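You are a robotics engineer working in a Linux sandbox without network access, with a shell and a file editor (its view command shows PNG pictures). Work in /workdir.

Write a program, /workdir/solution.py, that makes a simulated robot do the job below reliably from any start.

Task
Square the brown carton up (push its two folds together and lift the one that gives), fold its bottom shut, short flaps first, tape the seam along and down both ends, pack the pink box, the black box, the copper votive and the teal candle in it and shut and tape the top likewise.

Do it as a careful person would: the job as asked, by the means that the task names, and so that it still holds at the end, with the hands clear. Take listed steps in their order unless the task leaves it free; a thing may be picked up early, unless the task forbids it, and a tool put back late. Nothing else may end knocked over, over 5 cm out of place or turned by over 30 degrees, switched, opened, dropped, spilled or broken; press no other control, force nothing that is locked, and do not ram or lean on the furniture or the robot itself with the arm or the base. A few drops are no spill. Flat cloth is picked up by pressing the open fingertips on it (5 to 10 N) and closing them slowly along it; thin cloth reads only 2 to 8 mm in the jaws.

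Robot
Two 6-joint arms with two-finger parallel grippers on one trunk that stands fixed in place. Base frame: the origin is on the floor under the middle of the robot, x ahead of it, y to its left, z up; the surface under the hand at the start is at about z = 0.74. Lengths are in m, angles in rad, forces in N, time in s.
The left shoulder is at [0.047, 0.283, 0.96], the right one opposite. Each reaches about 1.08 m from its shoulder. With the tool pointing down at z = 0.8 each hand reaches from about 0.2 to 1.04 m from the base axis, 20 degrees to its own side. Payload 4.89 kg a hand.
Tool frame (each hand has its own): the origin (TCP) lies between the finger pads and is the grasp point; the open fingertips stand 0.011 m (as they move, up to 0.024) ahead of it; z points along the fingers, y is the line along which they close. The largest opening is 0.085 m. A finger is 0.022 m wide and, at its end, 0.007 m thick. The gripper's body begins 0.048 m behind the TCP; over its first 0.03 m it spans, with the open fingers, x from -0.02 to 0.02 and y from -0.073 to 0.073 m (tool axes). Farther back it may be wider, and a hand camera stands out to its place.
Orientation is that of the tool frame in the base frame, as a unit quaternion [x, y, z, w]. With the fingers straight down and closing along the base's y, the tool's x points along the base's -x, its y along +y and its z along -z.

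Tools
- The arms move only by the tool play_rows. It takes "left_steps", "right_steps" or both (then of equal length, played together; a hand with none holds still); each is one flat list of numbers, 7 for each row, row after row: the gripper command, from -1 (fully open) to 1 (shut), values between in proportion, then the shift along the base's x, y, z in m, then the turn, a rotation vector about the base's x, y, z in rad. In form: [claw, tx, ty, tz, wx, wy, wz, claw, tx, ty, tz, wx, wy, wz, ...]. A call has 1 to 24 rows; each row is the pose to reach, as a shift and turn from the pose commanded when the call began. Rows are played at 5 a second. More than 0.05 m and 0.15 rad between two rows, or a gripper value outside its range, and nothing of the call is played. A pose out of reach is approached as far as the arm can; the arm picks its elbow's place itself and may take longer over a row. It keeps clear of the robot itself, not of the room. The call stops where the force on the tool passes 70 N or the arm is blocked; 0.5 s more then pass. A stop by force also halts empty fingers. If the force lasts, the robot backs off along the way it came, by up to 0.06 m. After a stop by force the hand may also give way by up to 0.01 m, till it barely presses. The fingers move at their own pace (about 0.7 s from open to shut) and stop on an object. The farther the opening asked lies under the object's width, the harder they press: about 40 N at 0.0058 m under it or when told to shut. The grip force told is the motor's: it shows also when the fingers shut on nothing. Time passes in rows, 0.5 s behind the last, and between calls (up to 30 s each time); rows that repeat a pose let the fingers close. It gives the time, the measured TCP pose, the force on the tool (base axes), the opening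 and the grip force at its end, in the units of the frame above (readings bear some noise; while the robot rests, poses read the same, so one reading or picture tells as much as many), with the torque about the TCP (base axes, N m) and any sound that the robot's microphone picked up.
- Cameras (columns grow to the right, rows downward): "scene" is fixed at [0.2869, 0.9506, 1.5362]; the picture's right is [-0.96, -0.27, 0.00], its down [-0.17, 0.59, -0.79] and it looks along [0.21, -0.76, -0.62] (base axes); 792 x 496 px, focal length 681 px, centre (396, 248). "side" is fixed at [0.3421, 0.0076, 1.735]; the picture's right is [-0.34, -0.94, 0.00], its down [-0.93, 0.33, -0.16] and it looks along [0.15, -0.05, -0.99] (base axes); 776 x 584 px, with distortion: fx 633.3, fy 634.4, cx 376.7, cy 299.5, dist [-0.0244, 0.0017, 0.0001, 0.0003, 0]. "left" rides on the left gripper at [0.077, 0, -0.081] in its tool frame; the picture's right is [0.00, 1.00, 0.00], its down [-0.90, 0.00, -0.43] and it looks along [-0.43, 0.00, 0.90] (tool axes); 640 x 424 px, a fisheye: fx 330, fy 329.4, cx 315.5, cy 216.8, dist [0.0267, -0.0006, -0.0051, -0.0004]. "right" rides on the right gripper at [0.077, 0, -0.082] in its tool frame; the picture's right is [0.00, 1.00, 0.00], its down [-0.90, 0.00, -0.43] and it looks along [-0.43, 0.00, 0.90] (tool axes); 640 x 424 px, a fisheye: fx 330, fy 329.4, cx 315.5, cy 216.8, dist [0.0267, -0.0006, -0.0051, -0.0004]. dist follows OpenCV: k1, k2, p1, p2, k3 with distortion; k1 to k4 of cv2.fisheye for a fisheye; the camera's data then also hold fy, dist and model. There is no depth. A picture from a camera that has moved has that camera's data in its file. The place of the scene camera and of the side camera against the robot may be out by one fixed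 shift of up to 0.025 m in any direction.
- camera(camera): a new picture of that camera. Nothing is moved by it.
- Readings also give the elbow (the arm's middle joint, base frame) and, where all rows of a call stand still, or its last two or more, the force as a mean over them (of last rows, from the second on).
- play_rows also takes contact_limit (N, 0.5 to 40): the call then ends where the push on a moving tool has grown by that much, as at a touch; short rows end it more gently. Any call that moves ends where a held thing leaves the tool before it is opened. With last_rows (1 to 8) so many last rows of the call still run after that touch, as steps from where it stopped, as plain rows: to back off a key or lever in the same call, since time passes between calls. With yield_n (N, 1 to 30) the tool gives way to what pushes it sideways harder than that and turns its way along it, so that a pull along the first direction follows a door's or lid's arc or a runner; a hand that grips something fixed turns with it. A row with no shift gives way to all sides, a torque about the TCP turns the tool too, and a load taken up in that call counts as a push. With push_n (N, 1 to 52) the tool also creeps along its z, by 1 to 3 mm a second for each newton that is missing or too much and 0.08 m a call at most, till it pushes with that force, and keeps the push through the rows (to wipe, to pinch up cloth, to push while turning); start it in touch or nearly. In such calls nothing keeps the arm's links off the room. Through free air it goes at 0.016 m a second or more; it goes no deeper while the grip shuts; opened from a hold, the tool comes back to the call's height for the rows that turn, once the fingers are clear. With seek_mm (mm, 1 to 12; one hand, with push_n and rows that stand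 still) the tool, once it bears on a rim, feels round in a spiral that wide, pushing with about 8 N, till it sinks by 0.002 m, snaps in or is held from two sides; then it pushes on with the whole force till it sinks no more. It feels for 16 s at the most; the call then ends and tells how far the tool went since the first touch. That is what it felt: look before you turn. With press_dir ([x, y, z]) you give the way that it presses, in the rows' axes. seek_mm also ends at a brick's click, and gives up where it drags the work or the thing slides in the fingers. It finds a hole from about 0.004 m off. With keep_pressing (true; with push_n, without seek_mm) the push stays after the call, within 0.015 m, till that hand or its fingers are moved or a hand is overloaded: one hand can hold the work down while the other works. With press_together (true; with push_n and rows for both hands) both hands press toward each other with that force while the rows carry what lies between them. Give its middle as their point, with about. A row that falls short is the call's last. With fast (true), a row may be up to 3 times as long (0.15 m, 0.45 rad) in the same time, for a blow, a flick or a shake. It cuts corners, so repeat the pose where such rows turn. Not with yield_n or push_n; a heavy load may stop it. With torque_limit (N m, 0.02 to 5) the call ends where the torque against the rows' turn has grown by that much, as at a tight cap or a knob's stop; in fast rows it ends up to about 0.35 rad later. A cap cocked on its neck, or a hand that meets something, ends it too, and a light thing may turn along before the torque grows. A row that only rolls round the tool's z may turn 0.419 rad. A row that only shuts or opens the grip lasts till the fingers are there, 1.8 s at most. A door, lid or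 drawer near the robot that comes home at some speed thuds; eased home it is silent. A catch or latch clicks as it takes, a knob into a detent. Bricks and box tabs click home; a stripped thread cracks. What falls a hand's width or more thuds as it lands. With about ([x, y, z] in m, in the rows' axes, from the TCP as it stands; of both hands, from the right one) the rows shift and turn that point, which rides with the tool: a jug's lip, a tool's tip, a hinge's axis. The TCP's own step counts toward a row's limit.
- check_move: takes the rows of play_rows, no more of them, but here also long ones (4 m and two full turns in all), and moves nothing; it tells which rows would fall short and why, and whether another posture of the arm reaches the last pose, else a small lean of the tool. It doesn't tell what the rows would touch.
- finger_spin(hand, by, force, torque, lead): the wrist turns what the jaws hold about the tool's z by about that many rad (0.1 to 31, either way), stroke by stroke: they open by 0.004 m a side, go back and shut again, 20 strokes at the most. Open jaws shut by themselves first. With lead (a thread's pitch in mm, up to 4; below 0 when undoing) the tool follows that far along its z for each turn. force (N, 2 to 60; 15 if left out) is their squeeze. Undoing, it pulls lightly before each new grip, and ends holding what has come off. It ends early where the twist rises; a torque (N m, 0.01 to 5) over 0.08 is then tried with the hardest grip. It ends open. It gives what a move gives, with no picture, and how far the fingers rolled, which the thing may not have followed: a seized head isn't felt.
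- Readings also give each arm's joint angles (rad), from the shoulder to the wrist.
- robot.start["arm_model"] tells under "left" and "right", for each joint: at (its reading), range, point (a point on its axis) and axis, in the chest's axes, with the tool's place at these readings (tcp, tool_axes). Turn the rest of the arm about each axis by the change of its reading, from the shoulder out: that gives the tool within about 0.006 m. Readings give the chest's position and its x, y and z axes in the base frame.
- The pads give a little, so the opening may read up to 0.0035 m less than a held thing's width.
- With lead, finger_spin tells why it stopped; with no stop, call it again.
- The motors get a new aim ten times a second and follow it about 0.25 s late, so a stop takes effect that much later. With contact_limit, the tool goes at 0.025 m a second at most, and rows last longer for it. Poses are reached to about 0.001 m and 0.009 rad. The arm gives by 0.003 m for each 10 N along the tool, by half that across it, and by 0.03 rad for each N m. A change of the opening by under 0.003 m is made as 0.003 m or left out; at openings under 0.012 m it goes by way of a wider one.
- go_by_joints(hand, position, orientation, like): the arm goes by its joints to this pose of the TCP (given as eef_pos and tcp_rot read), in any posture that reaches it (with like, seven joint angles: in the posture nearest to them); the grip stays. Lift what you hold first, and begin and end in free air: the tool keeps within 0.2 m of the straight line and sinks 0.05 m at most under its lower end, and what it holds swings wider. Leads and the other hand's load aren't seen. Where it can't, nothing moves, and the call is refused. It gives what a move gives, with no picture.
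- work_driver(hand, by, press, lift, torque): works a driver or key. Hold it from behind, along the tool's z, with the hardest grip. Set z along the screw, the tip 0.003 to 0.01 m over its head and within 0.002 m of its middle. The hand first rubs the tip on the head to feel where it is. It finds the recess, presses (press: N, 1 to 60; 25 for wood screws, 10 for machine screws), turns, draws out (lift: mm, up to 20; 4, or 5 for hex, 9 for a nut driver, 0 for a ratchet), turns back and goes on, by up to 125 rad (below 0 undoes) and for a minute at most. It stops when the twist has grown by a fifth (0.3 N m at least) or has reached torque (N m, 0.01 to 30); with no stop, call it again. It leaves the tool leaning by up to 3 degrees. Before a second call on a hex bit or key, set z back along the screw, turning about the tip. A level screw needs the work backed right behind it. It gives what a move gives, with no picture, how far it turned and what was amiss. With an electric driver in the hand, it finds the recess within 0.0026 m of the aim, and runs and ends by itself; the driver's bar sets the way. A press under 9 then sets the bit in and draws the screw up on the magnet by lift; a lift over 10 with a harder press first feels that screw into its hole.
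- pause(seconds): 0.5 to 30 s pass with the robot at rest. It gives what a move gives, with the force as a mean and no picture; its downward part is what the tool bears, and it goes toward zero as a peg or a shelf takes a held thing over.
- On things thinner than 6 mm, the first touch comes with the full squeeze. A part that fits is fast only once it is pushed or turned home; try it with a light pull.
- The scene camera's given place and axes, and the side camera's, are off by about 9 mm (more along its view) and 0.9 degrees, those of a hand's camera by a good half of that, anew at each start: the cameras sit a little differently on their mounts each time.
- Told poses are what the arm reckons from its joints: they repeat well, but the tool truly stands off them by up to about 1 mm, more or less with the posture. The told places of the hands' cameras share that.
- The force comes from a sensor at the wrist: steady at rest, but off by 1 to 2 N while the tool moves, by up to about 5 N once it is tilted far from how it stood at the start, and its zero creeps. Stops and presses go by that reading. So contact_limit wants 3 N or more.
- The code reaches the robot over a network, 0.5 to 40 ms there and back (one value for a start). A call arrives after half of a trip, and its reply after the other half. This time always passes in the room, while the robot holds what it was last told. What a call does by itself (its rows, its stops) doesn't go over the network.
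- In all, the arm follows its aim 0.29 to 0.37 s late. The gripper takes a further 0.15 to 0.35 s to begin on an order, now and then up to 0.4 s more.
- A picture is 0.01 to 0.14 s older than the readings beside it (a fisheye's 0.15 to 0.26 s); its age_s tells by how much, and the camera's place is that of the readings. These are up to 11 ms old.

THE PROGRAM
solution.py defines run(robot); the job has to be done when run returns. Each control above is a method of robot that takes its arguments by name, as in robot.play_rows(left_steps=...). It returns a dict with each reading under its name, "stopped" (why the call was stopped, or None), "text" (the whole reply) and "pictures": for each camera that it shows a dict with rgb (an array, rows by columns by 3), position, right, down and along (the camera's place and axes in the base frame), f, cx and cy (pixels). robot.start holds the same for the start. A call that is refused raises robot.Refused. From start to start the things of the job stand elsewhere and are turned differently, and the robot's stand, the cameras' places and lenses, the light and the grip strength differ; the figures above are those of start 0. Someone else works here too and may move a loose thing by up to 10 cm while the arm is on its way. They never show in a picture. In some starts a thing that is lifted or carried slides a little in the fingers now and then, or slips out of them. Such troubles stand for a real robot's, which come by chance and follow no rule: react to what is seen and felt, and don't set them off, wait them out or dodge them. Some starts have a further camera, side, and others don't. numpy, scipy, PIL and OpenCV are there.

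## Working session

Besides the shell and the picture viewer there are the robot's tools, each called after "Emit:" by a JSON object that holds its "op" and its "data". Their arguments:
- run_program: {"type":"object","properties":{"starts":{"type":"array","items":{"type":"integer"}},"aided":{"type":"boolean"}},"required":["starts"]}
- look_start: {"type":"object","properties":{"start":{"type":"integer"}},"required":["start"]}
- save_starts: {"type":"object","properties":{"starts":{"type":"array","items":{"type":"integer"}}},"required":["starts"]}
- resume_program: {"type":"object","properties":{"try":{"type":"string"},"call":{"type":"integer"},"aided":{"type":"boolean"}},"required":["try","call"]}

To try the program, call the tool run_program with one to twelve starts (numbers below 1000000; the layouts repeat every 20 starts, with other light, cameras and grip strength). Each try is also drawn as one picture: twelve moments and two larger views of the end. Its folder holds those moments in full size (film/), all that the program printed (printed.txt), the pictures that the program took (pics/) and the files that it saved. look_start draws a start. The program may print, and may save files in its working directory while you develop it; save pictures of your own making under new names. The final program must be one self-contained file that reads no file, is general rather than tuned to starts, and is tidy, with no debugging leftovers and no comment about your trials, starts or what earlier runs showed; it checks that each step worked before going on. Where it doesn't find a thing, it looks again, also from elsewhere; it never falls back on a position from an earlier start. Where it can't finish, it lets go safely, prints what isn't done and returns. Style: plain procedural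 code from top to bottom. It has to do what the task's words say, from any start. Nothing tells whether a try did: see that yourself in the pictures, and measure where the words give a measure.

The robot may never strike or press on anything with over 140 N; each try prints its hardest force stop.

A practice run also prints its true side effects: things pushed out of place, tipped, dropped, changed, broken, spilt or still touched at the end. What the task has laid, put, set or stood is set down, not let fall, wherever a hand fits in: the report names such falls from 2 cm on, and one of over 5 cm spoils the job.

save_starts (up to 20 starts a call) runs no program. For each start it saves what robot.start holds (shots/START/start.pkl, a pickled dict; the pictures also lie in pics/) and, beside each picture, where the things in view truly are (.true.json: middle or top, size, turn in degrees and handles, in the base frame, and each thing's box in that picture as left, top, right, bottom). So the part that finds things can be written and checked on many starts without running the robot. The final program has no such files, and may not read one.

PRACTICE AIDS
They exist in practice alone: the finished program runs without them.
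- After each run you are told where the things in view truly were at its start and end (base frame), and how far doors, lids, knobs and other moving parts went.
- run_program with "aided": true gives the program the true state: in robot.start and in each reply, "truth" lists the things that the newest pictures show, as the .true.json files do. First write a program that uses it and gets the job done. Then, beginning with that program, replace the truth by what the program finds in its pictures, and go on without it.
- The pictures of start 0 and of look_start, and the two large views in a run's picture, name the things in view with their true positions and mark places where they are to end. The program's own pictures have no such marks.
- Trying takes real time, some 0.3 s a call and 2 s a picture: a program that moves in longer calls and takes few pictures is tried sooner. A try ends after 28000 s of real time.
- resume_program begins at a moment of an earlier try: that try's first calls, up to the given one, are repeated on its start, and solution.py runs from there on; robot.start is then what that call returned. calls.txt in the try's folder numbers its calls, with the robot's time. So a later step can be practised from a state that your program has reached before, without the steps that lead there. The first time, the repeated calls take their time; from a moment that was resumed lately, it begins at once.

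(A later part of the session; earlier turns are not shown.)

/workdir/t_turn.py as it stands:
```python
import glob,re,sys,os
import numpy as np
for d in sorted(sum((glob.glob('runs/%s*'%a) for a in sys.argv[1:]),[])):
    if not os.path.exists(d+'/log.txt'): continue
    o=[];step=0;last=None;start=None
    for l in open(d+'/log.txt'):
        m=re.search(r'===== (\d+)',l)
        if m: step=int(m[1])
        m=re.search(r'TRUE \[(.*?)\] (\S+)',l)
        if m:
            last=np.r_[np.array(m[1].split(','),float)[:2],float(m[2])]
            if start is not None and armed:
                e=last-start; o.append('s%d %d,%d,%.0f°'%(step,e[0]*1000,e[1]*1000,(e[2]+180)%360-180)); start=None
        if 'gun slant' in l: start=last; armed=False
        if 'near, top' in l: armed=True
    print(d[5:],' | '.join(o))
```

Emit:
{"op": "run_program", "data": {"starts": [301,302,304,306,310,311,312,314,315,317,319], "aided": true}}

```text
start 301: the program ran to its end; ended at 805 s after 363 calls; force stops 0; side effects: none; picture: runs/062_start301/film.png
truly, at the start (base frame, m): pink box middle [0.548, -0.093, 0.763], turned -123.0 degrees; brown carton inside top [0.572, 0.257, 0.823], turned -100.0 degrees; black box middle [0.68, -0.137, 0.757], turned -122.0 degrees; copper votive middle [0.75, -0.015, 0.771], turned 84.0 degrees; teal candle middle [0.431, -0.127, 0.773], turned 147.0 degrees; red tape gun middle [0.607, 0.477, 0.769], turned 10.0 degrees; brown carton left bottom flap middle [0.534, 0.289, 0.748], turned to 0.0 degrees (shut 90.0, open 0.0); brown carton left wall middle [0.621, 0.274, 0.748], turned to 2.0 degrees (shut 90.0, open 0.0); brown carton front bottom flap middle [0.526, 0.265, 0.742], turned to 0.0 degrees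 (shut 90.0, open 0.0); brown carton left top flap middle [0.707, 0.259, 0.748], turned to 0.0 degrees (shut 90.0, open 0.0); brown carton front top flap middle [0.706, 0.234, 0.742], turned to 0.0 degrees (shut 90.0, open 0.0); brown carton right wall middle [0.584, 0.067, 0.745], turned to 2.0 degrees (shut 90.0, open 0.0); brown carton back wall middle [0.589, 0.092, 0.751], turned to 178.0 degrees (shut 90.0, open 0.0); brown carton right bottom flap middle [0.498, 0.082, 0.745], turned to -0.0 degrees (shut 90.0, open 0.0); brown carton right top flap middle [0.67, 0.052, 0.745], turned to -0.0 degrees (shut 90.0, open 0.0); brown carton back bottom flap middle [0.499, 0.108, 0.751], turned to 0.0 degrees (shut 90.0, open 0.0)
truly, at the end (base frame, m): brown carton middle [0.507, 0.122, 0.792], turned 9.0 degrees; pink box middle [0.554, 0.078, 0.77], turned -81.0 degrees; brown carton inside top [0.519, 0.042, 0.748], turned 9.0 degrees; black box middle [0.494, 0.005, 0.764], turned 100.0 degrees; copper votive middle [0.569, 0.002, 0.778], turned -34.0 degrees; teal candle middle [0.478, 0.084, 0.78], turned -113.0 degrees; brown carton right top flap middle [0.588, 0.05, 0.839], turned to 89.9 degrees (shut 90.0, open 0.0); brown carton right wall middle [0.628, 0.058, 0.792], turned to 87.7 degrees (shut 90.0, open 0.0); brown carton back top flap middle [0.532, 0.002, 0.843], turned to 90.2 degrees (shut 90.0, open 0.0); brown carton front top flap middle [0.513, 0.082, 0.843], turned to 90.1 degrees (shut 90.0, open 0.0); brown carton back wall middle [0.538, -0.038, 0.792], turned to 92.3 degrees (shut 90.0, open 0.0); brown carton back bottom flap middle [0.532, 0.002, 0.742], turned to 90.0 degrees (shut 90.0, open 0.0); brown carton front bottom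 flap middle [0.513, 0.082, 0.742], turned to 90.0 degrees (shut 90.0, open 0.0); brown carton left top flap middle [0.457, 0.033, 0.839], turned to 89.9 degrees (shut 90.0, open 0.0); brown carton left bottom flap middle [0.457, 0.033, 0.745], turned to 89.7 degrees (shut 90.0, open 0.0); brown carton left wall middle [0.417, 0.026, 0.792], turned to 87.7 degrees (shut 90.0, open 0.0)
truly, parts that move: brown carton left bottom flap turns from 90 (shut) to 0 (open) degrees: 0 at the start, -0.3 to 92.4 on the way, 89.7 at the end; brown carton left wall turns from 90 (shut) to 0 (open) degrees: 2 at the start, 2 to 135 on the way, 87.7 at the end; brown carton front bottom flap turns from 90 (shut) to 0 (open) degrees: 0 at the start, -25.5 to 90.3 on the way, 90 at the end; brown carton left top flap turns from 90 (shut) to 0 (open) degrees: 0 at the start, -46.4 to 90.4 on the way, 89.9 at the end; brown carton front top flap turns from 90 (shut) to 0 (open) degrees: 0 at the start, -44 to 90.3 on the way, 90.1 at the end; brown carton right wall turns from 90 (shut) to 0 (open) degrees: 2 at the start, 2 to 135 on the way, 87.7 at the end; brown carton back wall turns from 90 (shut) to 0 (open) degrees: 178 at the start, 45 to 178 on the way, 92.3 at the end; brown carton right bottom flap turns from 90 (shut) to 0 (open) degrees: -0 at the start, -0.1 to 93.3 on the way, 89.7 at the end
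done 9 t=805

start 302: the program ran to its end; ended at 719 s after 320 calls; force stops 0; side effects: none; picture: runs/062_start302/film.png
truly, at the start (base frame, m): brown carton middle [0.486, 0.236, 0.742], turned -76.0 degrees; pink box middle [0.396, -0.12, 0.763], turned -102.0 degrees; brown carton inside top [0.443, 0.225, 0.823], turned -76.0 degrees; black box middle [0.608, -0.044, 0.757], turned 19.0 degrees; copper votive middle [0.309, -0.079, 0.771], turned 149.0 degrees; teal candle middle [0.306, -0.25, 0.773], turned 167.0 degrees; red tape gun middle [0.473, 0.454, 0.769], turned 3.0 degrees; video lamp switch middle [0.7, -0.452, 1.033], slid to 0.008 (shut 0.0, open 0.008); brown carton left top flap middle [0.565, 0.281, 0.748], turned to 0.0 degrees (shut 90.0, open 0.0); brown carton front top flap middle [0.575, 0.258, 0.742], turned to 0.0 degrees (shut 90.0, open 0.0); brown carton left wall middle [0.48, 0.26, 0.748], turned to 2.0 degrees (shut 90.0, open 0.0); brown carton right bottom flap middle [0.446, 0.035, 0.745], turned to -0.0 degrees (shut 90.0, open 0.0); brown carton back wall middle [0.525, 0.081, 0.751], turned to 178.0 degrees (shut 90.0, open 0.0); brown carton back bottom flap middle [0.436, 0.058, 0.751], turned to 0.0 degrees (shut 90.0, open 0.0); carton leaflet middle [0.82, 0.023, 0.873], turned -88.0 degrees; brown carton left bottom flap middle [0.395, 0.239, 0.748], turned to 0.0 degrees (shut 90.0, open 0.0)
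truly, at the end (base frame, m): brown carton middle [0.474, 0.141, 0.792], turned 17.0 degrees; pink box middle [0.529, 0.103, 0.77], turned -73.0 degrees; brown carton inside top [0.498, 0.063, 0.748], turned 17.0 degrees; black box middle [0.477, 0.024, 0.764], turned -73.0 degrees; copper votive middle [0.553, 0.029, 0.778], turned 46.0 degrees; teal candle middle [0.453, 0.096, 0.78], turned -42.0 degrees; brown carton right top flap middle [0.565, 0.081, 0.839], turned to 89.9 degrees (shut 90.0, open 0.0); brown carton right wall middle [0.603, 0.094, 0.792], turned to 87.6 degrees (shut 90.0, open 0.0); brown carton back top flap middle [0.516, 0.025, 0.843], turned to 90.2 degrees (shut 90.0, open 0.0); brown carton front top flap middle [0.486, 0.102, 0.843], turned to 90.2 degrees (shut 90.0, open 0.0); brown carton back wall middle [0.527, -0.014, 0.792], turned to 92.4 degrees (shut 90.0, open 0.0); brown carton back bottom flap middle [0.516, 0.025, 0.742], turned to 90.0 degrees (shut 90.0, open 0.0); brown carton front bottom flap middle [0.486, 0.102, 0.742], turned to 90.0 degrees (shut 90.0, open 0.0); brown carton left top flap middle [0.437, 0.046, 0.839], turned to 89.9 degrees (shut 90.0, open 0.0); carton leaflet middle [0.82, 0.023, 0.873], turned -88.0 degrees; brown carton left bottom flap middle [0.437, 0.046, 0.745], turned to 89.7 degrees (shut 90.0, open 0.0)
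truly, parts that move: video lamp switch slides from 0 (shut) to 8 (open) mm: 8 at the start, 8 to 8 on the way, 8 at the end; brown carton left top flap turns from 90 (shut) to 0 (open) degrees: 0 at the start, -45.6 to 90 on the way, 89.9 at the end; brown carton front top flap turns from 90 (shut) to 0 (open) degrees: 0 at the start, -44.5 to 90.3 on the way, 90.2 at the end; brown carton left wall turns from 90 (shut) to 0 (open) degrees: 2 at the start, 2 to 135 on the way, 87.6 at the end; brown carton right bottom flap turns from 90 (shut) to 0 (open) degrees: -0 at the start, -0 to 93.4 on the way, 89.7 at the end; brown carton back wall turns from 90 (shut) to 0 (open) degrees: 178 at the start, 45 to 178 on the way, 92.4 at the end; brown carton back bottom flap turns from 90 (shut) to 0 (open) degrees: 0 at the start, 0 to 90.3 on the way, 90 at the end; brown carton left bottom flap turns from 90 (shut) to 0 (open) degrees: 0 at the start, -0.6 to 92.7 on the way, 89.7 at the end
done 9 t=718

start 304: the program ran to its end; ended at 642 s after 326 calls; force stops 0; side effects: none; picture: runs/062_start304/film.png
truly, at the start (base frame, m): pink box middle [0.253, -0.196, 0.763], turned -48.0 degrees; brown carton inside top [0.307, 0.123, 0.823], turned -63.0 degrees; black box middle [0.567, -0.193, 0.757], turned -139.0 degrees; copper votive middle [0.433, -0.25, 0.771], turned -37.0 degrees; teal candle middle [0.347, -0.245, 0.773], turned 101.0 degrees; video lamp switch middle [0.65, -0.502, 1.033], slid to 0.008 (shut 0.0, open 0.008); red tape gun middle [0.436, 0.416, 0.769], turned 11.0 degrees; brown carton left top flap middle [0.413, 0.205, 0.748], turned to 0.0 degrees (shut 90.0, open 0.0); brown carton front top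 flap middle [0.428, 0.185, 0.742], turned to 0.0 degrees (shut 90.0, open 0.0); carton leaflet middle [0.743, 0.009, 0.873], turned -91.0 degrees; brown carton back top flap middle [0.501, 0.042, 0.751], turned to 0.0 degrees (shut 90.0, open 0.0); brown carton left wall middle [0.335, 0.166, 0.748], turned to 2.0 degrees (shut 90.0, open 0.0); brown carton right top flap middle [0.509, 0.018, 0.745], turned to -0.0 degrees (shut 90.0, open 0.0); video lamp middle [0.591, -0.6, 0.513], turned 90.0 degrees
truly, at the end (base frame, m): brown carton middle [0.377, 0.055, 0.871], turned -142.0 degrees; pink box middle [0.253, -0.196, 0.763], turned -48.0 degrees; brown carton inside top [0.427, -0.009, 0.916], turned -142.0 degrees; black box middle [0.567, -0.193, 0.757], turned -139.0 degrees; copper votive middle [0.433, -0.25, 0.771], turned -37.0 degrees; teal candle middle [0.347, -0.245, 0.773], turned 101.0 degrees; brown carton back bottom flap middle [0.447, -0.046, 0.922], turned to 89.9 degrees (shut 90.0, open 0.0); brown carton right bottom flap middle [0.373, -0.053, 0.918], turned to 89.7 degrees (shut 90.0, open 0.0); brown carton back wall middle [0.472, -0.078, 0.871], turned to 92.2 degrees (shut 90.0, open 0.0); brown carton front bottom flap middle [0.402, 0.023, 0.922], turned to 89.8 degrees (shut 90.0, open 0.0); brown carton left bottom flap middle [0.476, 0.03, 0.918], turned to 89.7 degrees (shut 90.0, open 0.0); brown carton right wall middle [0.34, -0.077, 0.871], turned to 87.8 degrees (shut 90.0, open 0.0); brown carton left wall middle [0.509, 0.054, 0.871], turned to 87.8 degrees (shut 90.0, open 0.0); brown carton back top flap middle [0.473, -0.079, 0.78], turned to -1.7 degrees (shut 90.0, open 0.0); brown carton right top flap middle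 [0.34, -0.077, 0.784], turned to 0.0 degrees (shut 90.0, open 0.0); brown carton left top flap middle [0.509, 0.054, 0.784], turned to -0.0 degrees (shut 90.0, open 0.0)
truly, parts that move: video lamp switch slides from 0 (shut) to 8 (open) mm: 8 at the start, 8 to 8 on the way, 8 at the end; brown carton left top flap turns from 90 (shut) to 0 (open) degrees: 0 at the start, 0 to 0 on the way, -0 at the end; brown carton front top flap turns from 90 (shut) to 0 (open) degrees: 0 at the start, 0 to 2.8 on the way, 2.4 at the end; brown carton back top flap turns from 90 (shut) to 0 (open) degrees: 0 at the start, -3.9 to 1.9 on the way, -1.7 at the end; brown carton left wall turns from 90 (shut) to 0 (open) degrees: 2 at the start, 2 to 135 on the way, 87.8 at the end; brown carton right top flap turns from 90 (shut) to 0 (open) degrees: -0 at the start, -0 to -0 on the way, 0 at the end; brown carton back wall turns from 90 (shut) to 0 (open) degrees: 178 at the start, 45 to 178 on the way, 92.2 at the end; brown carton left bottom flap turns from 90 (shut) to 0 (open) degrees: 0 at the start, -0.5 to 92.9 on the way, 89.7 at the end
FAILED 4 tape its bottom Stuck('the tape does not hold') t=634

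start 306: the program ran to its end; ended at 833 s after 349 calls; force stops 0; side effects: none; picture: runs/062_start306/film.png
truly, at the start (base frame, m): pink box middle [0.304, -0.066, 0.763], turned -15.0 degrees; brown carton inside top [0.436, 0.14, 0.823], turned -82.0 degrees; black box middle [0.707, -0.158, 0.757], turned -140.0 degrees; copper votive middle [0.47, -0.175, 0.771], turned -53.0 degrees; teal candle middle [0.388, -0.171, 0.773], turned 112.0 degrees; carton leaflet middle [0.755, 0.272, 0.873], turned -95.0 degrees; brown carton left top flap middle [0.563, 0.183, 0.748], turned to 0.0 degrees (shut 90.0, open 0.0); video lamp middle [0.641, -0.5, 0.513], turned 90.0 degrees; brown carton left wall middle [0.477, 0.171, 0.748], turned to 2.0 degrees (shut 90.0, open 0.0); brown carton right top flap middle [0.593, -0.025, 0.745], turned to -0.0 degrees (shut 90.0, open 0.0); brown carton front top flap middle [0.571, 0.159, 0.742], turned to 0.0 degrees (shut 90.0, open 0.0); brown carton right wall middle [0.507, -0.037, 0.745], turned to 2.0 degrees (shut 90.0, open 0.0); brown carton back top flap middle [0.593, 0.001, 0.751], turned to 0.0 degrees (shut 90.0, open 0.0); brown carton back wall middle [0.503, -0.012, 0.751], turned to 178.0 degrees (shut 90.0, open 0.0); brown carton right bottom flap middle [0.42, -0.049, 0.745], turned to -0.0 degrees (shut 90.0, open 0.0); brown carton left bottom flap middle [0.39, 0.159, 0.748], turned to 0.0 degrees (shut 90.0, open 0.0)
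truly, at the end (base frame, m): brown carton middle [0.405, 0.061, 0.792], turned 8.0 degrees; pink box middle [0.452, 0.015, 0.77], turned 98.0 degrees; brown carton inside top [0.416, -0.02, 0.748], turned 8.0 degrees; black box middle [0.389, -0.054, 0.764], turned 98.0 degrees; copper votive middle [0.465, -0.061, 0.778], turned 20.0 degrees; teal candle middle [0.377, 0.024, 0.78], turned -1.0 degrees; brown carton right top flap middle [0.485, -0.012, 0.839], turned to 89.9 degrees (shut 90.0, open 0.0); brown carton right wall middle [0.525, -0.005, 0.792], turned to 87.6 degrees (shut 90.0, open 0.0); brown carton back top flap middle [0.428, -0.06, 0.843], turned to 90.2 degrees (shut 90.0, open 0.0); brown carton front top flap middle [0.411, 0.021, 0.843], turned to 90.2 degrees (shut 90.0, open 0.0); brown carton back wall middle [0.433, -0.1, 0.792], turned to 92.4 degrees (shut 90.0, open 0.0); brown carton back bottom flap middle [0.428, -0.06, 0.742], turned to 90.0 degrees (shut 90.0, open 0.0); brown carton front bottom flap middle [0.411, 0.021, 0.742], turned to 90.0 degrees (shut 90.0, open 0.0); brown carton left top flap middle [0.353, -0.027, 0.839], turned to 89.9 degrees (shut 90.0, open 0.0); brown carton left bottom flap middle [0.353, -0.027, 0.745], turned to 89.7 degrees (shut 90.0, open 0.0); brown carton left wall middle [0.313, -0.034, 0.792], turned to 87.6 degrees (shut 90.0, open 0.0)
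truly, parts that move: brown carton left top flap turns from 90 (shut) to 0 (open) degrees: 0 at the start, -44.7 to 90.1 on the way, 89.9 at the end; brown carton left wall turns from 90 (shut) to 0 (open) degrees: 2 at the start, 2 to 135 on the way, 87.6 at the end; brown carton right top flap turns from 90 (shut) to 0 (open) degrees: -0 at the start, -46.5 to 90 on the way, 89.9 at the end; brown carton front top flap turns from 90 (shut) to 0 (open) degrees: 0 at the start, -44.8 to 90.3 on the way, 90.2 at the end; brown carton right wall turns from 90 (shut) to 0 (open) degrees: 2 at the start, 2 to 135 on the way, 87.6 at the end; brown carton back top flap turns from 90 (shut) to 0 (open) degrees: 0 at the start, -46.1 to 90.3 on the way, 90.2 at the end; brown carton back wall turns from 90 (shut) to 0 (open) degrees: 178 at the start, 45 to 178 on the way, 92.4 at the end; brown carton right bottom flap turns from 90 (shut) to 0 (open) degrees: -0 at the start, -0.2 to 93.5 on the way, 89.7 at the end
done 9 t=833

start 310: the program ran to its end; ended at 1056 s after 482 calls; force stops 0; side effects: none; picture: runs/062_start310/film.png
truly, at the start (base frame, m): brown carton middle [0.456, 0.314, 0.742], turned -94.0 degrees; pink box middle [0.517, -0.006, 0.763], turned 13.0 degrees; brown carton inside top [0.412, 0.317, 0.823], turned -94.0 degrees; black box middle [0.648, -0.021, 0.757], turned 14.0 degrees; copper votive middle [0.474, -0.113, 0.771], turned 135.0 degrees; teal candle middle [0.39, -0.036, 0.773], turned 108.0 degrees; red tape gun middle [0.437, 0.551, 0.769], turned 13.0 degrees; video lamp switch middle [0.7, -0.352, 1.033], slid to 0.008 (shut 0.0, open 0.008); brown carton right top flap middle [0.53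, 0.123, 0.745], turned to -0.0 degrees (shut 90.0, open 0.0); brown carton back top flap middle [0.536, 0.148, 0.751], turned to 0.0 degrees (shut 90.0, open 0.0); brown carton right wall middle [0.443, 0.129, 0.745], turned to 2.0 degrees (shut 90.0, open 0.0); brown carton left top flap middle [0.545, 0.332, 0.748], turned to 0.0 degrees (shut 90.0, open 0.0); brown carton back wall middle [0.445, 0.154, 0.751], turned to 178.0 degrees (shut 90.0, open 0.0); brown carton left wall middle [0.458, 0.339, 0.748], turned to 2.0 degrees (shut 90.0, open 0.0); brown carton front top flap middle [0.547, 0.307, 0.742], turned to 0.0 degrees (shut 90.0, open 0.0); carton leaflet middle [0.758, 0.256, 0.873], turned -83.0 degrees
truly, at the end (base frame, m): brown carton middle [0.385, 0.081, 0.792], turned 8.0 degrees; pink box middle [0.433, 0.033, 0.77], turned 98.0 degrees; brown carton inside top [0.396, 0.0, 0.748], turned 8.0 degrees; black box middle [0.369, -0.033, 0.764], turned 98.0 degrees; copper votive middle [0.444, -0.042, 0.778], turned -6.0 degrees; teal candle middle [0.356, 0.042, 0.78], turned -94.0 degrees; brown carton right top flap middle [0.465, 0.008, 0.839], turned to 89.9 degrees (shut 90.0, open 0.0); brown carton right wall middle [0.505, 0.015, 0.792], turned to 87.6 degrees (shut 90.0, open 0.0); brown carton back top flap middle [0.408, -0.04, 0.843], turned to 90.2 degrees (shut 90.0, open 0.0); brown carton front top flap middle [0.391, 0.04, 0.843], turned to 90.2 degrees (shut 90.0, open 0.0); brown carton back wall middle [0.414, -0.08, 0.792], turned to 92.4 degrees (shut 90.0, open 0.0); brown carton back bottom flap middle [0.408, -0.04, 0.742], turned to 90.0 degrees (shut 90.0, open 0.0); brown carton front bottom flap middle [0.391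, 0.04, 0.742], turned to 90.0 degrees (shut 90.0, open 0.0); brown carton left top flap middle [0.334, -0.007, 0.839], turned to 89.9 degrees (shut 90.0, open 0.0); brown carton left bottom flap middle [0.334, -0.007, 0.745], turned to 89.7 degrees (shut 90.0, open 0.0); brown carton left wall middle [0.294, -0.014, 0.792], turned to 87.6 degrees (shut 90.0, open 0.0)
truly, parts that move: video lamp switch slides from 0 (shut) to 8 (open) mm: 8 at the start, 8 to 8 on the way, 8 at the end; brown carton right top flap turns from 90 (shut) to 0 (open) degrees: -0 at the start, -46.9 to 90.2 on the way, 89.9 at the end; brown carton back top flap turns from 90 (shut) to 0 (open) degrees: 0 at the start, -45.6 to 90.3 on the way, 90.2 at the end; brown carton right wall turns from 90 (shut) to 0 (open) degrees: 2 at the start, 2 to 135 on the way, 87.6 at the end; brown carton left top flap turns from 90 (shut) to 0 (open) degrees: 0 at the start, -44.7 to 90.9 on the way, 89.9 at the end; brown carton back wall turns from 90 (shut) to 0 (open) degrees: 178 at the start, 45 to 178 on the way, 92.4 at the end; brown carton left wall turns from 90 (shut) to 0 (open) degrees: 2 at the start, 2 to 135 on the way, 87.6 at the end; brown carton front top flap turns from 90 (shut) to 0 (open) degrees: 0 at the start, -45.4 to 90.3 on the way, 90.2 at the end
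done 9 t=1056

start 311: the program ran to its end; ended at 134 s after 52 calls; force stops 1, the hardest at 70 N; side effects: none; picture: runs/062_start311/film.png
truly, at the start (base frame, m): brown carton middle [0.36, 0.323, 0.742], turned -80.0 degrees; pink box middle [0.538, 0.002, 0.763], turned -83.0 degrees; brown carton inside top [0.316, 0.315, 0.823], turned -80.0 degrees; black box middle [0.457, -0.081, 0.757], turned -113.0 degrees; copper votive middle [0.708, -0.117, 0.771], turned 37.0 degrees; teal candle middle [0.337, -0.116, 0.773], turned -37.0 degrees; red tape gun middle [0.46, 0.55, 0.769], turned 12.0 degrees; brown carton right top flap middle [0.478, 0.155, 0.745], turned to -0.0 degrees (shut 90.0, open 0.0); video lamp switch middle [0.7, -0.352, 1.033], slid to 0.008 (shut 0.0, open 0.008); brown carton back top flap middle [0.477, 0.181, 0.751], turned to 0.0 degrees (shut 90.0, open 0.0); brown carton right wall middle [0.392, 0.14, 0.745], turned to 2.0 degrees (shut 90.0, open 0.0); carton leaflet middle [0.79, 0.198, 0.873], turned -81.0 degrees; brown carton back wall middle [0.387, 0.165, 0.751], turned to 178.0 degrees (shut 90.0, open 0.0); brown carton left top flap middle [0.442, 0.362, 0.748], turned to 0.0 degrees (shut 90.0, open 0.0); brown carton front top flap middle [0.45, 0.338, 0.742], turned to 0.0 degrees (shut 90.0, open 0.0); brown carton right bottom flap middle [0.305, 0.125, 0.745], turned to -0.0 degrees (shut 90.0, open 0.0)
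truly, at the end (base frame, m): brown carton middle [0.488, 0.131, 0.742], turned -71.0 degrees; pink box middle [0.664, -0.028, 0.763], turned -63.0 degrees; brown carton inside top [0.446, 0.116, 0.824], turned -71.0 degrees; black box middle [0.458, -0.084, 0.757], turned -113.0 degrees; copper votive middle [0.708, -0.117, 0.771], turned 37.0 degrees; teal candle middle [0.795, -0.081, 0.773], turned -127.0 degrees; brown carton left wall middle [0.474, 0.171, 0.794], turned to 37.7 degrees (shut 90.0, open 0.0); brown carton left top flap middle [0.557, 0.199, 0.794], turned to 0.0 degrees (shut 90.0, open 0.0); brown carton left bottom flap middle [0.391, 0.143, 0.794], turned to 0.0 degrees (shut 90.0, open 0.0); brown carton back wall middle [0.529, 0.011, 0.844], turned to 142.3 degrees (shut 90.0, open 0.0); brown carton front top flap middle [0.574, 0.16, 0.742], turned to -0.0 degrees (shut 90.0, open 0.0); brown carton front bottom flap middle [0.401, 0.101, 0.743], turned to 1.2 degrees (shut 90.0, open 0.0); brown carton back top flap middle [0.615, 0.04, 0.844], turned to -0.5 degrees (shut 90.0, open 0.0); brown carton back bottom flap middle [0.442, -0.019, 0.843], turned to 0.1 degrees (shut 90.0, open 0.0); brown carton right wall middle [0.543, -0.03, 0.791], turned to 37.7 degrees (shut 90.0, open 0.0); brown carton right top flap middle [0.625, 0.0, 0.793], turned to 2.4 degrees (shut 90.0, open 0.0)
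truly, parts that move: brown carton right top flap turns from 90 (shut) to 0 (open) degrees: -0 at the start, -0 to 2.7 on the way, 2.4 at the end; video lamp switch slides from 0 (shut) to 8 (open) mm: 8 at the start, 8 to 8 on the way, 8 at the end; brown carton back top flap turns from 90 (shut) to 0 (open) degrees: 0 at the start, -0.5 to 0 on the way, -0.5 at the end; brown carton right wall turns from 90 (shut) to 0 (open) degrees: 2 at the start, 2 to 87.7 on the way, 37.7 at the end; brown carton back wall turns from 90 (shut) to 0 (open) degrees: 178 at the start, 92.3 to 178 on the way, 142.3 at the end; brown carton left top flap turns from 90 (shut) to 0 (open) degrees: 0 at the start, 0 to 0 on the way, 0 at the end; brown carton front top flap turns from 90 (shut) to 0 (open) degrees: 0 at the start, 0 to 0 on the way, -0 at the end; brown carton right bottom flap turns from 90 (shut) to 0 (open) degrees: -0 at the start, -0 to -0 on the way, -0 at the end
FAILED 1 square the carton up Stuck('raising the fold: stopped in row 20 (left hand): the force on the tool passed its limit at 70 N (the readings are from after the stop); the commanded pose is now the measured one') t=126

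start 312: the program ran to its end; ended at 787 s after 355 calls; force stops 0; side effects: none; picture: runs/062_start312/film.png
truly, at the start (base frame, m): brown carton middle [0.471, 0.255, 0.742], turned -66.0 degrees; pink box middle [0.632, -0.01, 0.763], turned 23.0 degrees; brown carton inside top [0.431, 0.237, 0.823], turned -66.0 degrees; black box middle [0.755, 0.015, 0.757], turned 38.0 degrees; copper votive middle [0.46, -0.088, 0.771], turned 180.0 degrees; teal candle middle [0.609, -0.108, 0.773], turned -73.0 degrees; red tape gun middle [0.61, 0.554, 0.769], turned 8.0 degrees; brown carton left top flap middle [0.541, 0.313, 0.748], turned to 0.0 degrees (shut 90.0, open 0.0); brown carton back bottom flap middle [0.452, 0.071, 0.751], turned to 0.0 degrees (shut 90.0, open 0.0); brown carton front top flap middle [0.555, 0.291, 0.742], turned to 0.0 degrees (shut 90.0, open 0.0); brown carton back wall middle [0.536, 0.108, 0.751], turned to 178.0 degrees (shut 90.0, open 0.0); brown carton left wall middle [0.461, 0.278, 0.748], turned to 2.0 degrees (shut 90.0, open 0.0); brown carton back top flap middle [0.62, 0.145, 0.751], turned to 0.0 degrees (shut 90.0, open 0.0); brown carton left bottom flap middle [0.381, 0.242, 0.748], turned to 0.0 degrees (shut 90.0, open 0.0)
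truly, at the end (base frame, m): brown carton middle [0.486, 0.099, 0.792], turned 8.0 degrees; pink box middle [0.533, 0.054, 0.77], turned 99.0 degrees; brown carton inside top [0.497, 0.018, 0.748], turned 8.0 degrees; black box middle [0.471, -0.014, 0.764], turned -81.0 degrees; copper votive middle [0.547, -0.022, 0.778], turned -32.0 degrees; teal candle middle [0.457, 0.062, 0.78], turned 11.0 degrees; brown carton right top flap middle [0.566, 0.027, 0.839], turned to 89.9 degrees (shut 90.0, open 0.0); brown carton right wall middle [0.606, 0.034, 0.792], turned to 87.7 degrees (shut 90.0, open 0.0); brown carton back top flap middle [0.51, -0.022, 0.843], turned to 90.2 degrees (shut 90.0, open 0.0); brown carton front top flap middle [0.492, 0.059, 0.843], turned to 90.0 degrees (shut 90.0, open 0.0); brown carton back wall middle [0.516, -0.062, 0.792], turned to 92.3 degrees (shut 90.0, open 0.0); brown carton back bottom flap middle [0.51, -0.022, 0.742], turned to 90.0 degrees (shut 90.0, open 0.0); brown carton front bottom flap middle [0.492, 0.059, 0.742], turned to 90.0 degrees (shut 90.0, open 0.0); brown carton left top flap middle [0.435, 0.01, 0.839], turned to 89.9 degrees (shut 90.0, open 0.0); brown carton left bottom flap middle [0.435, 0.01, 0.745], turned to 89.7 degrees (shut 90.0, open 0.0); brown carton left wall middle [0.395, 0.003, 0.792], turned to 87.7 degrees (shut 90.0, open 0.0)
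truly, parts that move: brown carton left top flap turns from 90 (shut) to 0 (open) degrees: 0 at the start, -46.1 to 90.3 on the way, 89.9 at the end; brown carton back bottom flap turns from 90 (shut) to 0 (open) degrees: 0 at the start, 0 to 90.3 on the way, 90 at the end; brown carton front top flap turns from 90 (shut) to 0 (open) degrees: 0 at the start, -47.3 to 90.3 on the way, 90 at the end; brown carton back wall turns from 90 (shut) to 0 (open) degrees: 178 at the start, 45 to 178 on the way, 92.3 at the end; brown carton left wall turns from 90 (shut) to 0 (open) degrees: 2 at the start, 2 to 135 on the way, 87.7 at the end; brown carton back top flap turns from 90 (shut) to 0 (open) degrees: 0 at the start, -42.8 to 90.3 on the way, 90.2 at the end; brown carton left bottom flap turns from 90 (shut) to 0 (open) degrees: 0 at the start, -1.3 to 92.6 on the way, 89.7 at the end; video lamp switch slides from 0 (shut) to 8 (open) mm: 8 at the start, 8 to 8 on the way, 8 at the end
done 9 t=787

start 314: the program ran to its end; ended at 473 s after 213 calls; force stops 0; side effects: none; picture: runs/062_start314/film.png
truly, at the start (base frame, m): brown carton middle [0.675, 0.117, 0.742], turned -135.0 degrees; pink box middle [0.568, -0.214, 0.763], turned -57.0 degrees; brown carton inside top [0.644, 0.148, 0.823], turned -135.0 degrees; black box middle [0.488, -0.14, 0.757], turned 107.0 degrees; copper votive middle [0.32, -0.065, 0.771], turned 135.0 degrees; teal candle middle [0.359, 0.041, 0.773], turned 142.0 degrees; brown carton left bottom flap middle [0.631, 0.196, 0.748], turned to 0.0 degrees (shut 90.0, open 0.0); brown carton right top flap middle [0.606, -0.076, 0.745], turned to -0.0 degrees (shut 90.0, open 0.0); brown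 carton back top flap middle [0.627, -0.061, 0.751], turned to 0.0 degrees (shut 90.0, open 0.0); brown carton right wall middle [0.544, -0.014, 0.745], turned to 2.0 degrees (shut 90.0, open 0.0); brown carton back wall middle [0.562, 0.003, 0.751], turned to 178.0 degrees (shut 90.0, open 0.0); red tape gun middle [0.829, 0.265, 0.769], turned -35.0 degrees; brown carton front bottom flap middle [0.611, 0.181, 0.742], turned to 0.0 degrees (shut 90.0, open 0.0); brown carton right bottom flap middle [0.483, 0.048, 0.745], turned to -0.0 degrees (shut 90.0, open 0.0); brown carton left wall middle [0.693, 0.134, 0.748], turned to 2.0 degrees (shut 90.0, open 0.0); brown carton back bottom flap middle [0.498, 0.068, 0.751], turned to 0.0 degrees (shut 90.0, open 0.0)
truly, at the end (base frame, m): brown carton middle [0.524, 0.121, 0.792], turned 7.0 degrees; pink box middle [0.571, 0.074, 0.77], turned 97.0 degrees; brown carton inside top [0.534, 0.039, 0.748], turned 7.0 degrees; black box middle [0.444, -0.112, 0.78], turned -137.0 degrees; copper votive middle [0.32, -0.065, 0.771], turned 135.0 degrees; teal candle middle [0.45, -0.276, 0.773], turned -23.0 degrees; video lamp switch middle [0.387, -0.532, 1.033], slid to 0.008 (shut 0.0, open 0.008); brown carton back top flap middle [0.553, -0.055, 0.881], turned to -20.4 degrees (shut 90.0, open 0.0)
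truly, parts that move: brown carton left bottom flap turns from 90 (shut) to 0 (open) degrees: 0 at the start, -0.2 to 93 on the way, 89.8 at the end; brown carton right top flap turns from 90 (shut) to 0 (open) degrees: -0 at the start, -46.2 to -0 on the way, -20.8 at the end; brown carton back top flap turns from 90 (shut) to 0 (open) degrees: 0 at the start, -45.1 to 1.6 on the way, -20.4 at the end; brown carton right wall turns from 90 (shut) to 0 (open) degrees: 2 at the start, 2 to 135 on the way, 87.6 at the end; brown carton back wall turns from 90 (shut) to 0 (open) degrees: 178 at the start, 45 to 178 on the way, 92.4 at the end; brown carton front bottom flap turns from 90 (shut) to 0 (open) degrees: 0 at the start, 0 to 90.3 on the way, 90.1 at the end; brown carton right bottom flap turns from 90 (shut) to 0 (open) degrees: -0 at the start, -0.2 to 93.5 on the way, 89.8 at the end; brown carton left wall turns from 90 (shut) to 0 (open) degrees: 2 at the start, 2 to 135 on the way, 87.6 at the end
FAILED 7 pack the goods Stuck('the black box is not to be found') t=464

start 315: the program ran to its end; ended at 764 s after 340 calls; force stops 0; side effects: none; picture: runs/062_start315/film.png
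truly, at the start (base frame, m): brown carton middle [0.403, 0.229, 0.742], turned -91.0 degrees; pink box middle [0.578, -0.094, 0.763], turned -27.0 degrees; brown carton inside top [0.358, 0.23, 0.823], turned -91.0 degrees; black box middle [0.695, -0.196, 0.757], turned 104.0 degrees; copper votive middle [0.32, -0.105, 0.771], turned 125.0 degrees; teal candle middle [0.37, -0.248, 0.773], turned 125.0 degrees; brown carton right top flap middle [0.488, 0.043, 0.745], turned to -0.0 degrees (shut 90.0, open 0.0); brown carton back top flap middle [0.492, 0.068, 0.751], turned to 0.0 degrees (shut 90.0, open 0.0); brown carton left top flap middle [0.49, 0.253, 0.748], turned to 0.0 degrees (shut 90.0, open 0.0); brown carton right wall middle [0.4, 0.044, 0.745], turned to 2.0 degrees (shut 90.0, open 0.0); brown carton front top flap middle [0.494, 0.228, 0.742], turned to 0.0 degrees (shut 90.0, open 0.0); brown carton back wall middle [0.4, 0.069, 0.751], turned to 178.0 degrees (shut 90.0, open 0.0); video lamp switch middle [0.7, -0.452, 1.033], slid to 0.008 (shut 0.0, open 0.008); brown carton left wall middle [0.403, 0.254, 0.748], turned to 2.0 degrees (shut 90.0, open 0.0); carton leaflet middle [0.794, 0.087, 0.873], turned -80.0 degrees; red tape gun middle [0.52, 0.464, 0.769], turned 17.0 degrees
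truly, at the end (base frame, m): brown carton middle [0.457, 0.123, 0.792], turned 17.0 degrees; pink box middle [0.511, 0.084, 0.77], turned -72.0 degrees; brown carton inside top [0.481, 0.045, 0.748], turned 17.0 degrees; black box middle [0.459, 0.008, 0.764], turned -73.0 degrees; copper votive middle [0.535, 0.013, 0.778], turned 23.0 degrees; teal candle middle [0.434, 0.082, 0.78], turned -143.0 degrees; brown carton right top flap middle [0.548, 0.063, 0.839], turned to 89.9 degrees (shut 90.0, open 0.0); brown carton right wall middle [0.586, 0.077, 0.792], turned to 87.6 degrees (shut 90.0, open 0.0); brown carton back top flap middle [0.499, 0.007, 0.843], turned to 90.2 degrees (shut 90.0, open 0.0); brown carton front top flap middle [0.469, 0.084, 0.843], turned to 90.2 degrees (shut 90.0, open 0.0); carton leaflet middle [0.795, 0.087, 0.873], turned -81.0 degrees; brown carton back wall middle [0.511, -0.032, 0.792], turned to 92.4 degrees (shut 90.0, open 0.0); brown carton back bottom flap middle [0.499, 0.007, 0.742], turned to 90.0 degrees (shut 90.0, open 0.0); brown carton front bottom flap middle [0.469, 0.084, 0.742], turned to 90.0 degrees (shut 90.0, open 0.0); brown carton left top flap middle [0.42, 0.028, 0.839], turned to 89.9 degrees (shut 90.0, open 0.0); brown carton left bottom flap middle [0.42, 0.028, 0.745], turned to 89.7 degrees (shut 90.0, open 0.0)
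truly, parts that move: brown carton right top flap turns from 90 (shut) to 0 (open) degrees: -0 at the start, -43.5 to 90 on the way, 89.9 at the end; brown carton back top flap turns from 90 (shut) to 0 (open) degrees: 0 at the start, -45.6 to 90.3 on the way, 90.2 at the end; brown carton left top flap turns from 90 (shut) to 0 (open) degrees: 0 at the start, -47.9 to 90.5 on the way, 89.9 at the end; brown carton right wall turns from 90 (shut) to 0 (open) degrees: 2 at the start, 2 to 90.4 on the way, 87.6 at the end; brown carton front top flap turns from 90 (shut) to 0 (open) degrees: 0 at the start, -44.5 to 90.3 on the way, 90.2 at the end; brown carton back wall turns from 90 (shut) to 0 (open) degrees: 178 at the start, 45 to 178 on the way, 92.4 at the end; video lamp switch slides from 0 (shut) to 8 (open) mm: 8 at the start, 8 to 8 on the way, 8 at the end; brown carton left wall turns from 90 (shut) to 0 (open) degrees: 2 at the start, 2 to 135 on the way, 87.6 at the end
done 9 t=764

start 317: the program ran to its end; ended at 742 s after 334 calls; force stops 0; side effects: none; picture: runs/062_start317/film.png
truly, at the start (base frame, m): brown carton middle [0.572, 0.183, 0.742], turned -89.0 degrees; pink box middle [0.569, -0.149, 0.763], turned -9.0 degrees; brown carton inside top [0.527, 0.182, 0.823], turned -89.0 degrees; black box middle [0.55, -0.246, 0.757], turned -49.0 degrees; copper votive middle [0.395, -0.101, 0.771], turned 59.0 degrees; teal candle middle [0.367, -0.264, 0.773], turned 177.0 degrees; red tape gun middle [0.547, 0.402, 0.769], turned 5.0 degrees; brown carton right bottom flap middle [0.488, -0.003, 0.745], turned to -0.0 degrees (shut 90.0, open 0.0); brown carton right wall middle [0.576, -0.002,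 0.745], turned to 2.0 degrees (shut 90.0, open 0.0); brown carton left wall middle [0.571, 0.209, 0.748], turned to 2.0 degrees (shut 90.0, open 0.0); brown carton back bottom flap middle [0.484, 0.022, 0.751], turned to 0.0 degrees (shut 90.0, open 0.0); brown carton left top flap middle [0.659, 0.21, 0.748], turned to 0.0 degrees (shut 90.0, open 0.0); brown carton back wall middle [0.575, 0.024, 0.751], turned to 178.0 degrees (shut 90.0, open 0.0); brown carton left bottom flap middle [0.484, 0.207, 0.748], turned to 0.0 degrees (shut 90.0, open 0.0); brown carton front top flap middle [0.663, 0.185, 0.742], turned to 0.0 degrees (shut 90.0, open 0.0); brown carton right top flap middle [0.663, 0.0, 0.745], turned to -0.0 degrees (shut 90.0, open 0.0)
truly, at the end (base frame, m): brown carton middle [0.415, 0.086, 0.792], turned 17.0 degrees; pink box middle [0.468, 0.046, 0.77], turned -73.0 degrees; brown carton inside top [0.439, 0.007, 0.748], turned 17.0 degrees; black box middle [0.418, -0.033, 0.764], turned -73.0 degrees; copper votive middle [0.493, -0.026, 0.778], turned -45.0 degrees; teal candle middle [0.392, 0.043, 0.78], turned -79.0 degrees; brown carton right top flap middle [0.506, 0.026, 0.839], turned to 89.9 degrees (shut 90.0, open 0.0); brown carton right wall middle [0.544, 0.039, 0.792], turned to 87.6 degrees (shut 90.0, open 0.0); brown carton back top flap middle [0.457, -0.03, 0.843], turned to 90.2 degrees (shut 90.0, open 0.0); brown carton front top flap middle [0.427, 0.047, 0.843], turned to 90.1 degrees (shut 90.0, open 0.0); brown carton back wall middle [0.469, -0.069, 0.792], turned to 92.4 degrees (shut 90.0, open 0.0); brown carton back bottom flap middle [0.457, -0.03, 0.742], turned to 90.0 degrees (shut 90.0, open 0.0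); brown carton front bottom flap middle [0.427, 0.047, 0.742], turned to 90.0 degrees (shut 90.0, open 0.0); brown carton left top flap middle [0.378, -0.01, 0.839], turned to 89.9 degrees (shut 90.0, open 0.0); brown carton left bottom flap middle [0.378, -0.01, 0.745], turned to 89.7 degrees (shut 90.0, open 0.0); brown carton left wall middle [0.34, -0.023, 0.792], turned to 87.6 degrees (shut 90.0, open 0.0)
truly, parts that move: brown carton right bottom flap turns from 90 (shut) to 0 (open) degrees: -0 at the start, -1.4 to 93.2 on the way, 89.7 at the end; brown carton right wall turns from 90 (shut) to 0 (open) degrees: 2 at the start, 2 to 90.3 on the way, 87.6 at the end; brown carton left wall turns from 90 (shut) to 0 (open) degrees: 2 at the start, 2 to 135 on the way, 87.6 at the end; brown carton back bottom flap turns from 90 (shut) to 0 (open) degrees: 0 at the start, 0 to 90.3 on the way, 90 at the end; brown carton left top flap turns from 90 (shut) to 0 (open) degrees: 0 at the start, -38 to 90.3 on the way, 89.9 at the end; brown carton back wall turns from 90 (shut) to 0 (open) degrees: 178 at the start, 45 to 178 on the way, 92.4 at the end; brown carton left bottom flap turns from 90 (shut) to 0 (open) degrees: 0 at the start, 0 to 92.6 on the way, 89.7 at the end; brown carton front top flap turns from 90 (shut) to 0 (open) degrees: 0 at the start, -44.5 to 90.3 on the way, 90.1 at the end
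done 9 t=742

start 319: the program ran to its end; ended at 846 s after 375 calls; force stops 0; side effects: none; picture: runs/062_start319/film.png
truly, at the start (base frame, m): brown carton middle [0.451, 0.196, 0.742], turned -104.0 degrees; pink box middle [0.318, -0.22, 0.763], turned -24.0 degrees; brown carton inside top [0.408, 0.207, 0.823], turned -104.0 degrees; black box middle [0.38, -0.109, 0.757], turned 137.0 degrees; copper votive middle [0.465, -0.112, 0.771], turned 2.0 degrees; teal candle middle [0.546, -0.142, 0.773], turned -37.0 degrees; carton leaflet middle [0.736, 0.15, 0.873], turned -82.0 degrees; brown carton left top flap middle [0.542, 0.199, 0.748], turned to 0.0 degrees (shut 90.0, open 0.0); red tape gun middle [0.431, 0.429, 0.769], turned 1.0 degrees; brown carton front top flap middle [0.54, 0.174, 0.742], turned to 0.0 degrees (shut 90.0, open 0.0); brown carton back top flap middle [0.5, 0.019, 0.751], turned to 0.0 degrees (shut 90.0, open 0.0); video lamp switch middle [0.65, -0.452, 1.033], slid to 0.008 (shut 0.0, open 0.008); brown carton left wall middle [0.457, 0.221, 0.748], turned to 2.0 degrees (shut 90.0, open 0.0); brown carton right wall middle [0.405, 0.017, 0.745], turned to 2.0 degrees (shut 90.0, open 0.0); brown carton back wall middle [0.412, 0.041, 0.751], turned to 178.0 degrees (shut 90.0, open 0.0); brown carton left bottom flap middle [0.373, 0.242, 0.748], turned to 0.0 degrees (shut 90.0, open 0.0)
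truly, at the end (base frame, m): brown carton middle [0.414, 0.114, 0.792], turned 17.0 degrees; pink box middle [0.468, 0.075, 0.77], turned 108.0 degrees; brown carton inside top [0.438, 0.035, 0.748], turned 17.0 degrees; black box middle [0.417, -0.004, 0.764], turned -73.0 degrees; copper votive middle [0.493, 0.003, 0.778], turned 81.0 degrees; teal candle middle [0.392, 0.071, 0.78], turned -139.0 degrees; brown carton right top flap middle [0.505, 0.054, 0.839], turned to 89.9 degrees (shut 90.0, open 0.0); brown carton right wall middle [0.543, 0.067, 0.792], turned to 87.6 degrees (shut 90.0, open 0.0); brown carton back top flap middle [0.456, -0.002, 0.843], turned to 90.2 degrees (shut 90.0, open 0.0); brown carton front top flap middle [0.426, 0.075, 0.843], turned to 90.2 degrees (shut 90.0, open 0.0); brown carton back wall middle [0.468, -0.041, 0.792], turned to 92.4 degrees (shut 90.0, open 0.0); carton leaflet middle [0.738, 0.15, 0.873], turned -82.0 degrees; brown carton back bottom flap middle [0.456, -0.002, 0.742], turned to 90.0 degrees (shut 90.0, open 0.0); brown carton front bottom flap middle [0.426, 0.075, 0.742], turned to 90.0 degrees (shut 90.0, open 0.0); brown carton left top flap middle [0.377, 0.018, 0.839], turned to 89.9 degrees (shut 90.0, open 0.0); brown carton left bottom flap middle [0.377, 0.018, 0.745], turned to 89.7 degrees (shut 90.0, open 0.0)
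truly, parts that move: brown carton left top flap turns from 90 (shut) to 0 (open) degrees: 0 at the start, -45.4 to 90.8 on the way, 89.9 at the end; brown carton front top flap turns from 90 (shut) to 0 (open) degrees: 0 at the start, -46.3 to 90.3 on the way, 90.2 at the end; brown carton back top flap turns from 90 (shut) to 0 (open) degrees: 0 at the start, -44.8 to 90.3 on the way, 90.2 at the end; video lamp switch slides from 0 (shut) to 8 (open) mm: 8 at the start, 8 to 8 on the way, 8 at the end; brown carton left wall turns from 90 (shut) to 0 (open) degrees: 2 at the start, 2 to 135 on the way, 87.6 at the end; brown carton right wall turns from 90 (shut) to 0 (open) degrees: 2 at the start, 2 to 135 on the way, 87.6 at the end; brown carton back wall turns from 90 (shut) to 0 (open) degrees: 178 at the start, 45 to 178 on the way, 92.4 at the end; brown carton left bottom flap turns from 90 (shut) to 0 (open) degrees: 0 at the start, 0 to 93.1 on the way, 89.7 at the end
done 9 t=846
```

```bash
cd /workdir && ./ev 062; python3 t_turn.py 062; ./lg 062_start304 4 4 | cut -c1-130 | sed -n 14,75p
```

```text
301 {4: 1, 9: 1} 104 s1 LEFT
302 {4: 1, 9: 1} 
304 {4: 4} 633 s4 Traceback (most recent call la
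306 {4: 1, 9: 1} 99 s1 set down 0.005
310 {4: 1, 9: 1} 317 s4 tape heard 0 0 False; 393 s4 tape heard 0 0 False; 887 s9 tape heard 0 0 False
311 {} 126 s1 FORCE; 126 s1 FORCE; 126 s1 Traceback (most recent call la; 130 s1 FORCE; 134 s1 FORCE
312 {4: 1, 9: 1} 518 s7 set down 0.003
314 {4: 1} 464 s7 Traceback (most recent call la
315 {4: 1, 9: 1} 
317 {4: 1, 9: 1} 
319 {4: 1, 9: 1} 
062_start301 s4 1,-1,0° | s9 0,1,0°
062_start302 s4 -2,-1,1° | s9 0,0,0°
062_start304 s4 -9,-3,3° | s4 -1,0,1° | s4 -15,-6,5° | s4 -15,-8,6°
062_start306 s4 1,0,0° | s9 1,0,0°
062_start310 s4 0,-1,0° | s9 0,0,0°
062_start311 
062_start312 s4 1,-1,0° | s9 1,0,0°
062_start314 s4 -1,-1,0°
062_start315 s4 0,-1,1° | s9 1,1,0°
062_start317 s4 0,0,0° | s9 1,1,0°
062_start319 s4 0,-1,0° | s9 1,0,0°
 185.6 l[389,120,1148] F2,2,-4 o22g38  G [ 4. -1. 4.] -0.2 -0.7 
185.6 pic 19 left G [ 4. -0. 3.] -0.8 -0.4 
185.6 pic 20 left
 189.9 l[236,-92,1110] F2,3,-3 o22g38 
 191.9 l[248,-86,1054] F2,3,-3 o22g38 
 193.1 l[251,-85,1053] F1,2,-3 o22g38 
 194.3 l[253,-84,1054] F2,2,-3 o22g38 
 195.6 l[257,-82,1053] F1,2,-3 o22g38 
 196.8 
 198.0 l[258,-82,1054] F-2,0,-3 o22g38 r[505,21,944] F0,0,12 o61g3
 199.2 r[505,21,944] F3,0,10 o61g3
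 199.2 wall -0.121 3.5 6.057
 201.1 l[257,-82,1073] F-3,1,-3 o22g38 heard: rip
 204.3 l[280,-73,1129] F2,2,-3 o22g38 heard: rip
 207.3 l[326,-55,1142] F2,2,-3 o22g38 
 207.3 tape heard 1 0 True
 208.7 l[325,-54,1135] F2,3,-1 o22g38 
 209.9 l[325,-54,1134] F2,2,4 o22g38 heard: rip
 212.0 l[360,-40,1136] F0,2,5 o22g38 heard: rip
 214.0 l[395,-26,1136] F1,2,6 o22g38 heard: rip
 214.0 tape heard 3 0 True
 215.4 r[546,-82,979] F0,0,-1 o66
 217.8 r[452,-87,971] F2,2,-1 o0
 219.9 r[452,-87,944] F-2,2,20 o0
 222.5 l[450,-3,1136] F1,2,4 o22g38 heard: rip
 225.9 l[534,31,1132] F1,2,5 o22g38 heard: rip,rip
 228.7 l[593,54,1114] F1,3,5 o22g38 heard: rip
 231.6 l[647,76,1083] F1,3,4 o22g38 heard: rip
 232.8 
 234.0 l[648,76,1083] F2,4,6 o22g38 
 236.6 l[688,93,1081] F1,3,-4 o22g38 heard: rip
 236.6 tape heard 6 0 True
 237.8 l[688,94,1071] F2,4,-3 o22g38 
 239.1 l[686,92,1071] F2,4,-3 o22g38 
 240.3 l[683,91,1071] F2,4,-3 o22g38 
 241.5 l[680,90,1071] F4,4,-3 o22g38 
 242.7 
 244.0 l[681,91,1071] F7,5,-3 o22g39 heard: rip
 245.2 l[682,92,1074] F10,8,4 o22g39 r[452,-88,944] F-2,0,20 o0 heard: rip
 245.2 wall 0.125 5.5 9.401
 245.2 tape heard 2 0 True
 248.0 l[680,90,1016] F4,5,-3 o22g38 r[451,-88,944] F-8,-2,20 o0
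 248.0 near,top,beyond,far -0.121 0.009 0.134 0.125
 250.0 l[660,82,1033] F6,5,-3 o22g38 
 251.7 l[650,78,1044] F6,5,-5 o22g38 heard: snap
 253.0 l[648,77,1044] F2,3,-3 o22g38 r[451,-88,944] F-6,-1,20 o0 G [ 2. -1. 10.] 7.3 -1.0 
253.0 pic 21 left [0.406,0.07,0.871] -154.0 90 bbf=90 btf=-1 fbf=90 lbf=90 lw=87 rbf=90
 255.6 l[690,94,1129] F2,3,-3 o22g38 
 261.2 l[390,391,939] F1,-1,-4 o22g38  G [ 7. -1. -2.] -9.4 0.4 
261.2 pic 22 left [0.407,0.07,0.871] -154.0 90 bbf=90 btf=-1 fbf=90 lbf=89 lw=87 rbf=89
 261.2 slide 0.016
 264.6 l[391,391,795] F0,0,-1 o22g38 
 266.2 l[391,390,770] F0,0,4 o22g38 
 268.7 l[390,390,770] F0,0,0 o61 
 270.1 l[387,390,867] F0,0,-1 o61 
 273.4 l[383,104,1129] F0,1,0 o61 
273.4 pic 23 left
 275.9 l[480,116,1128] F0,0,0 o61 
275.9 pic 24 left
 275.9 bottom shut [ 0.442 -0.005 27.14 4.114 89.999 90. 90. 90.062] 0.516 0.742
 275.9 gun slant 5 [0.027]
 280.7 l[385,390,879] F0,0,0 o61 
```

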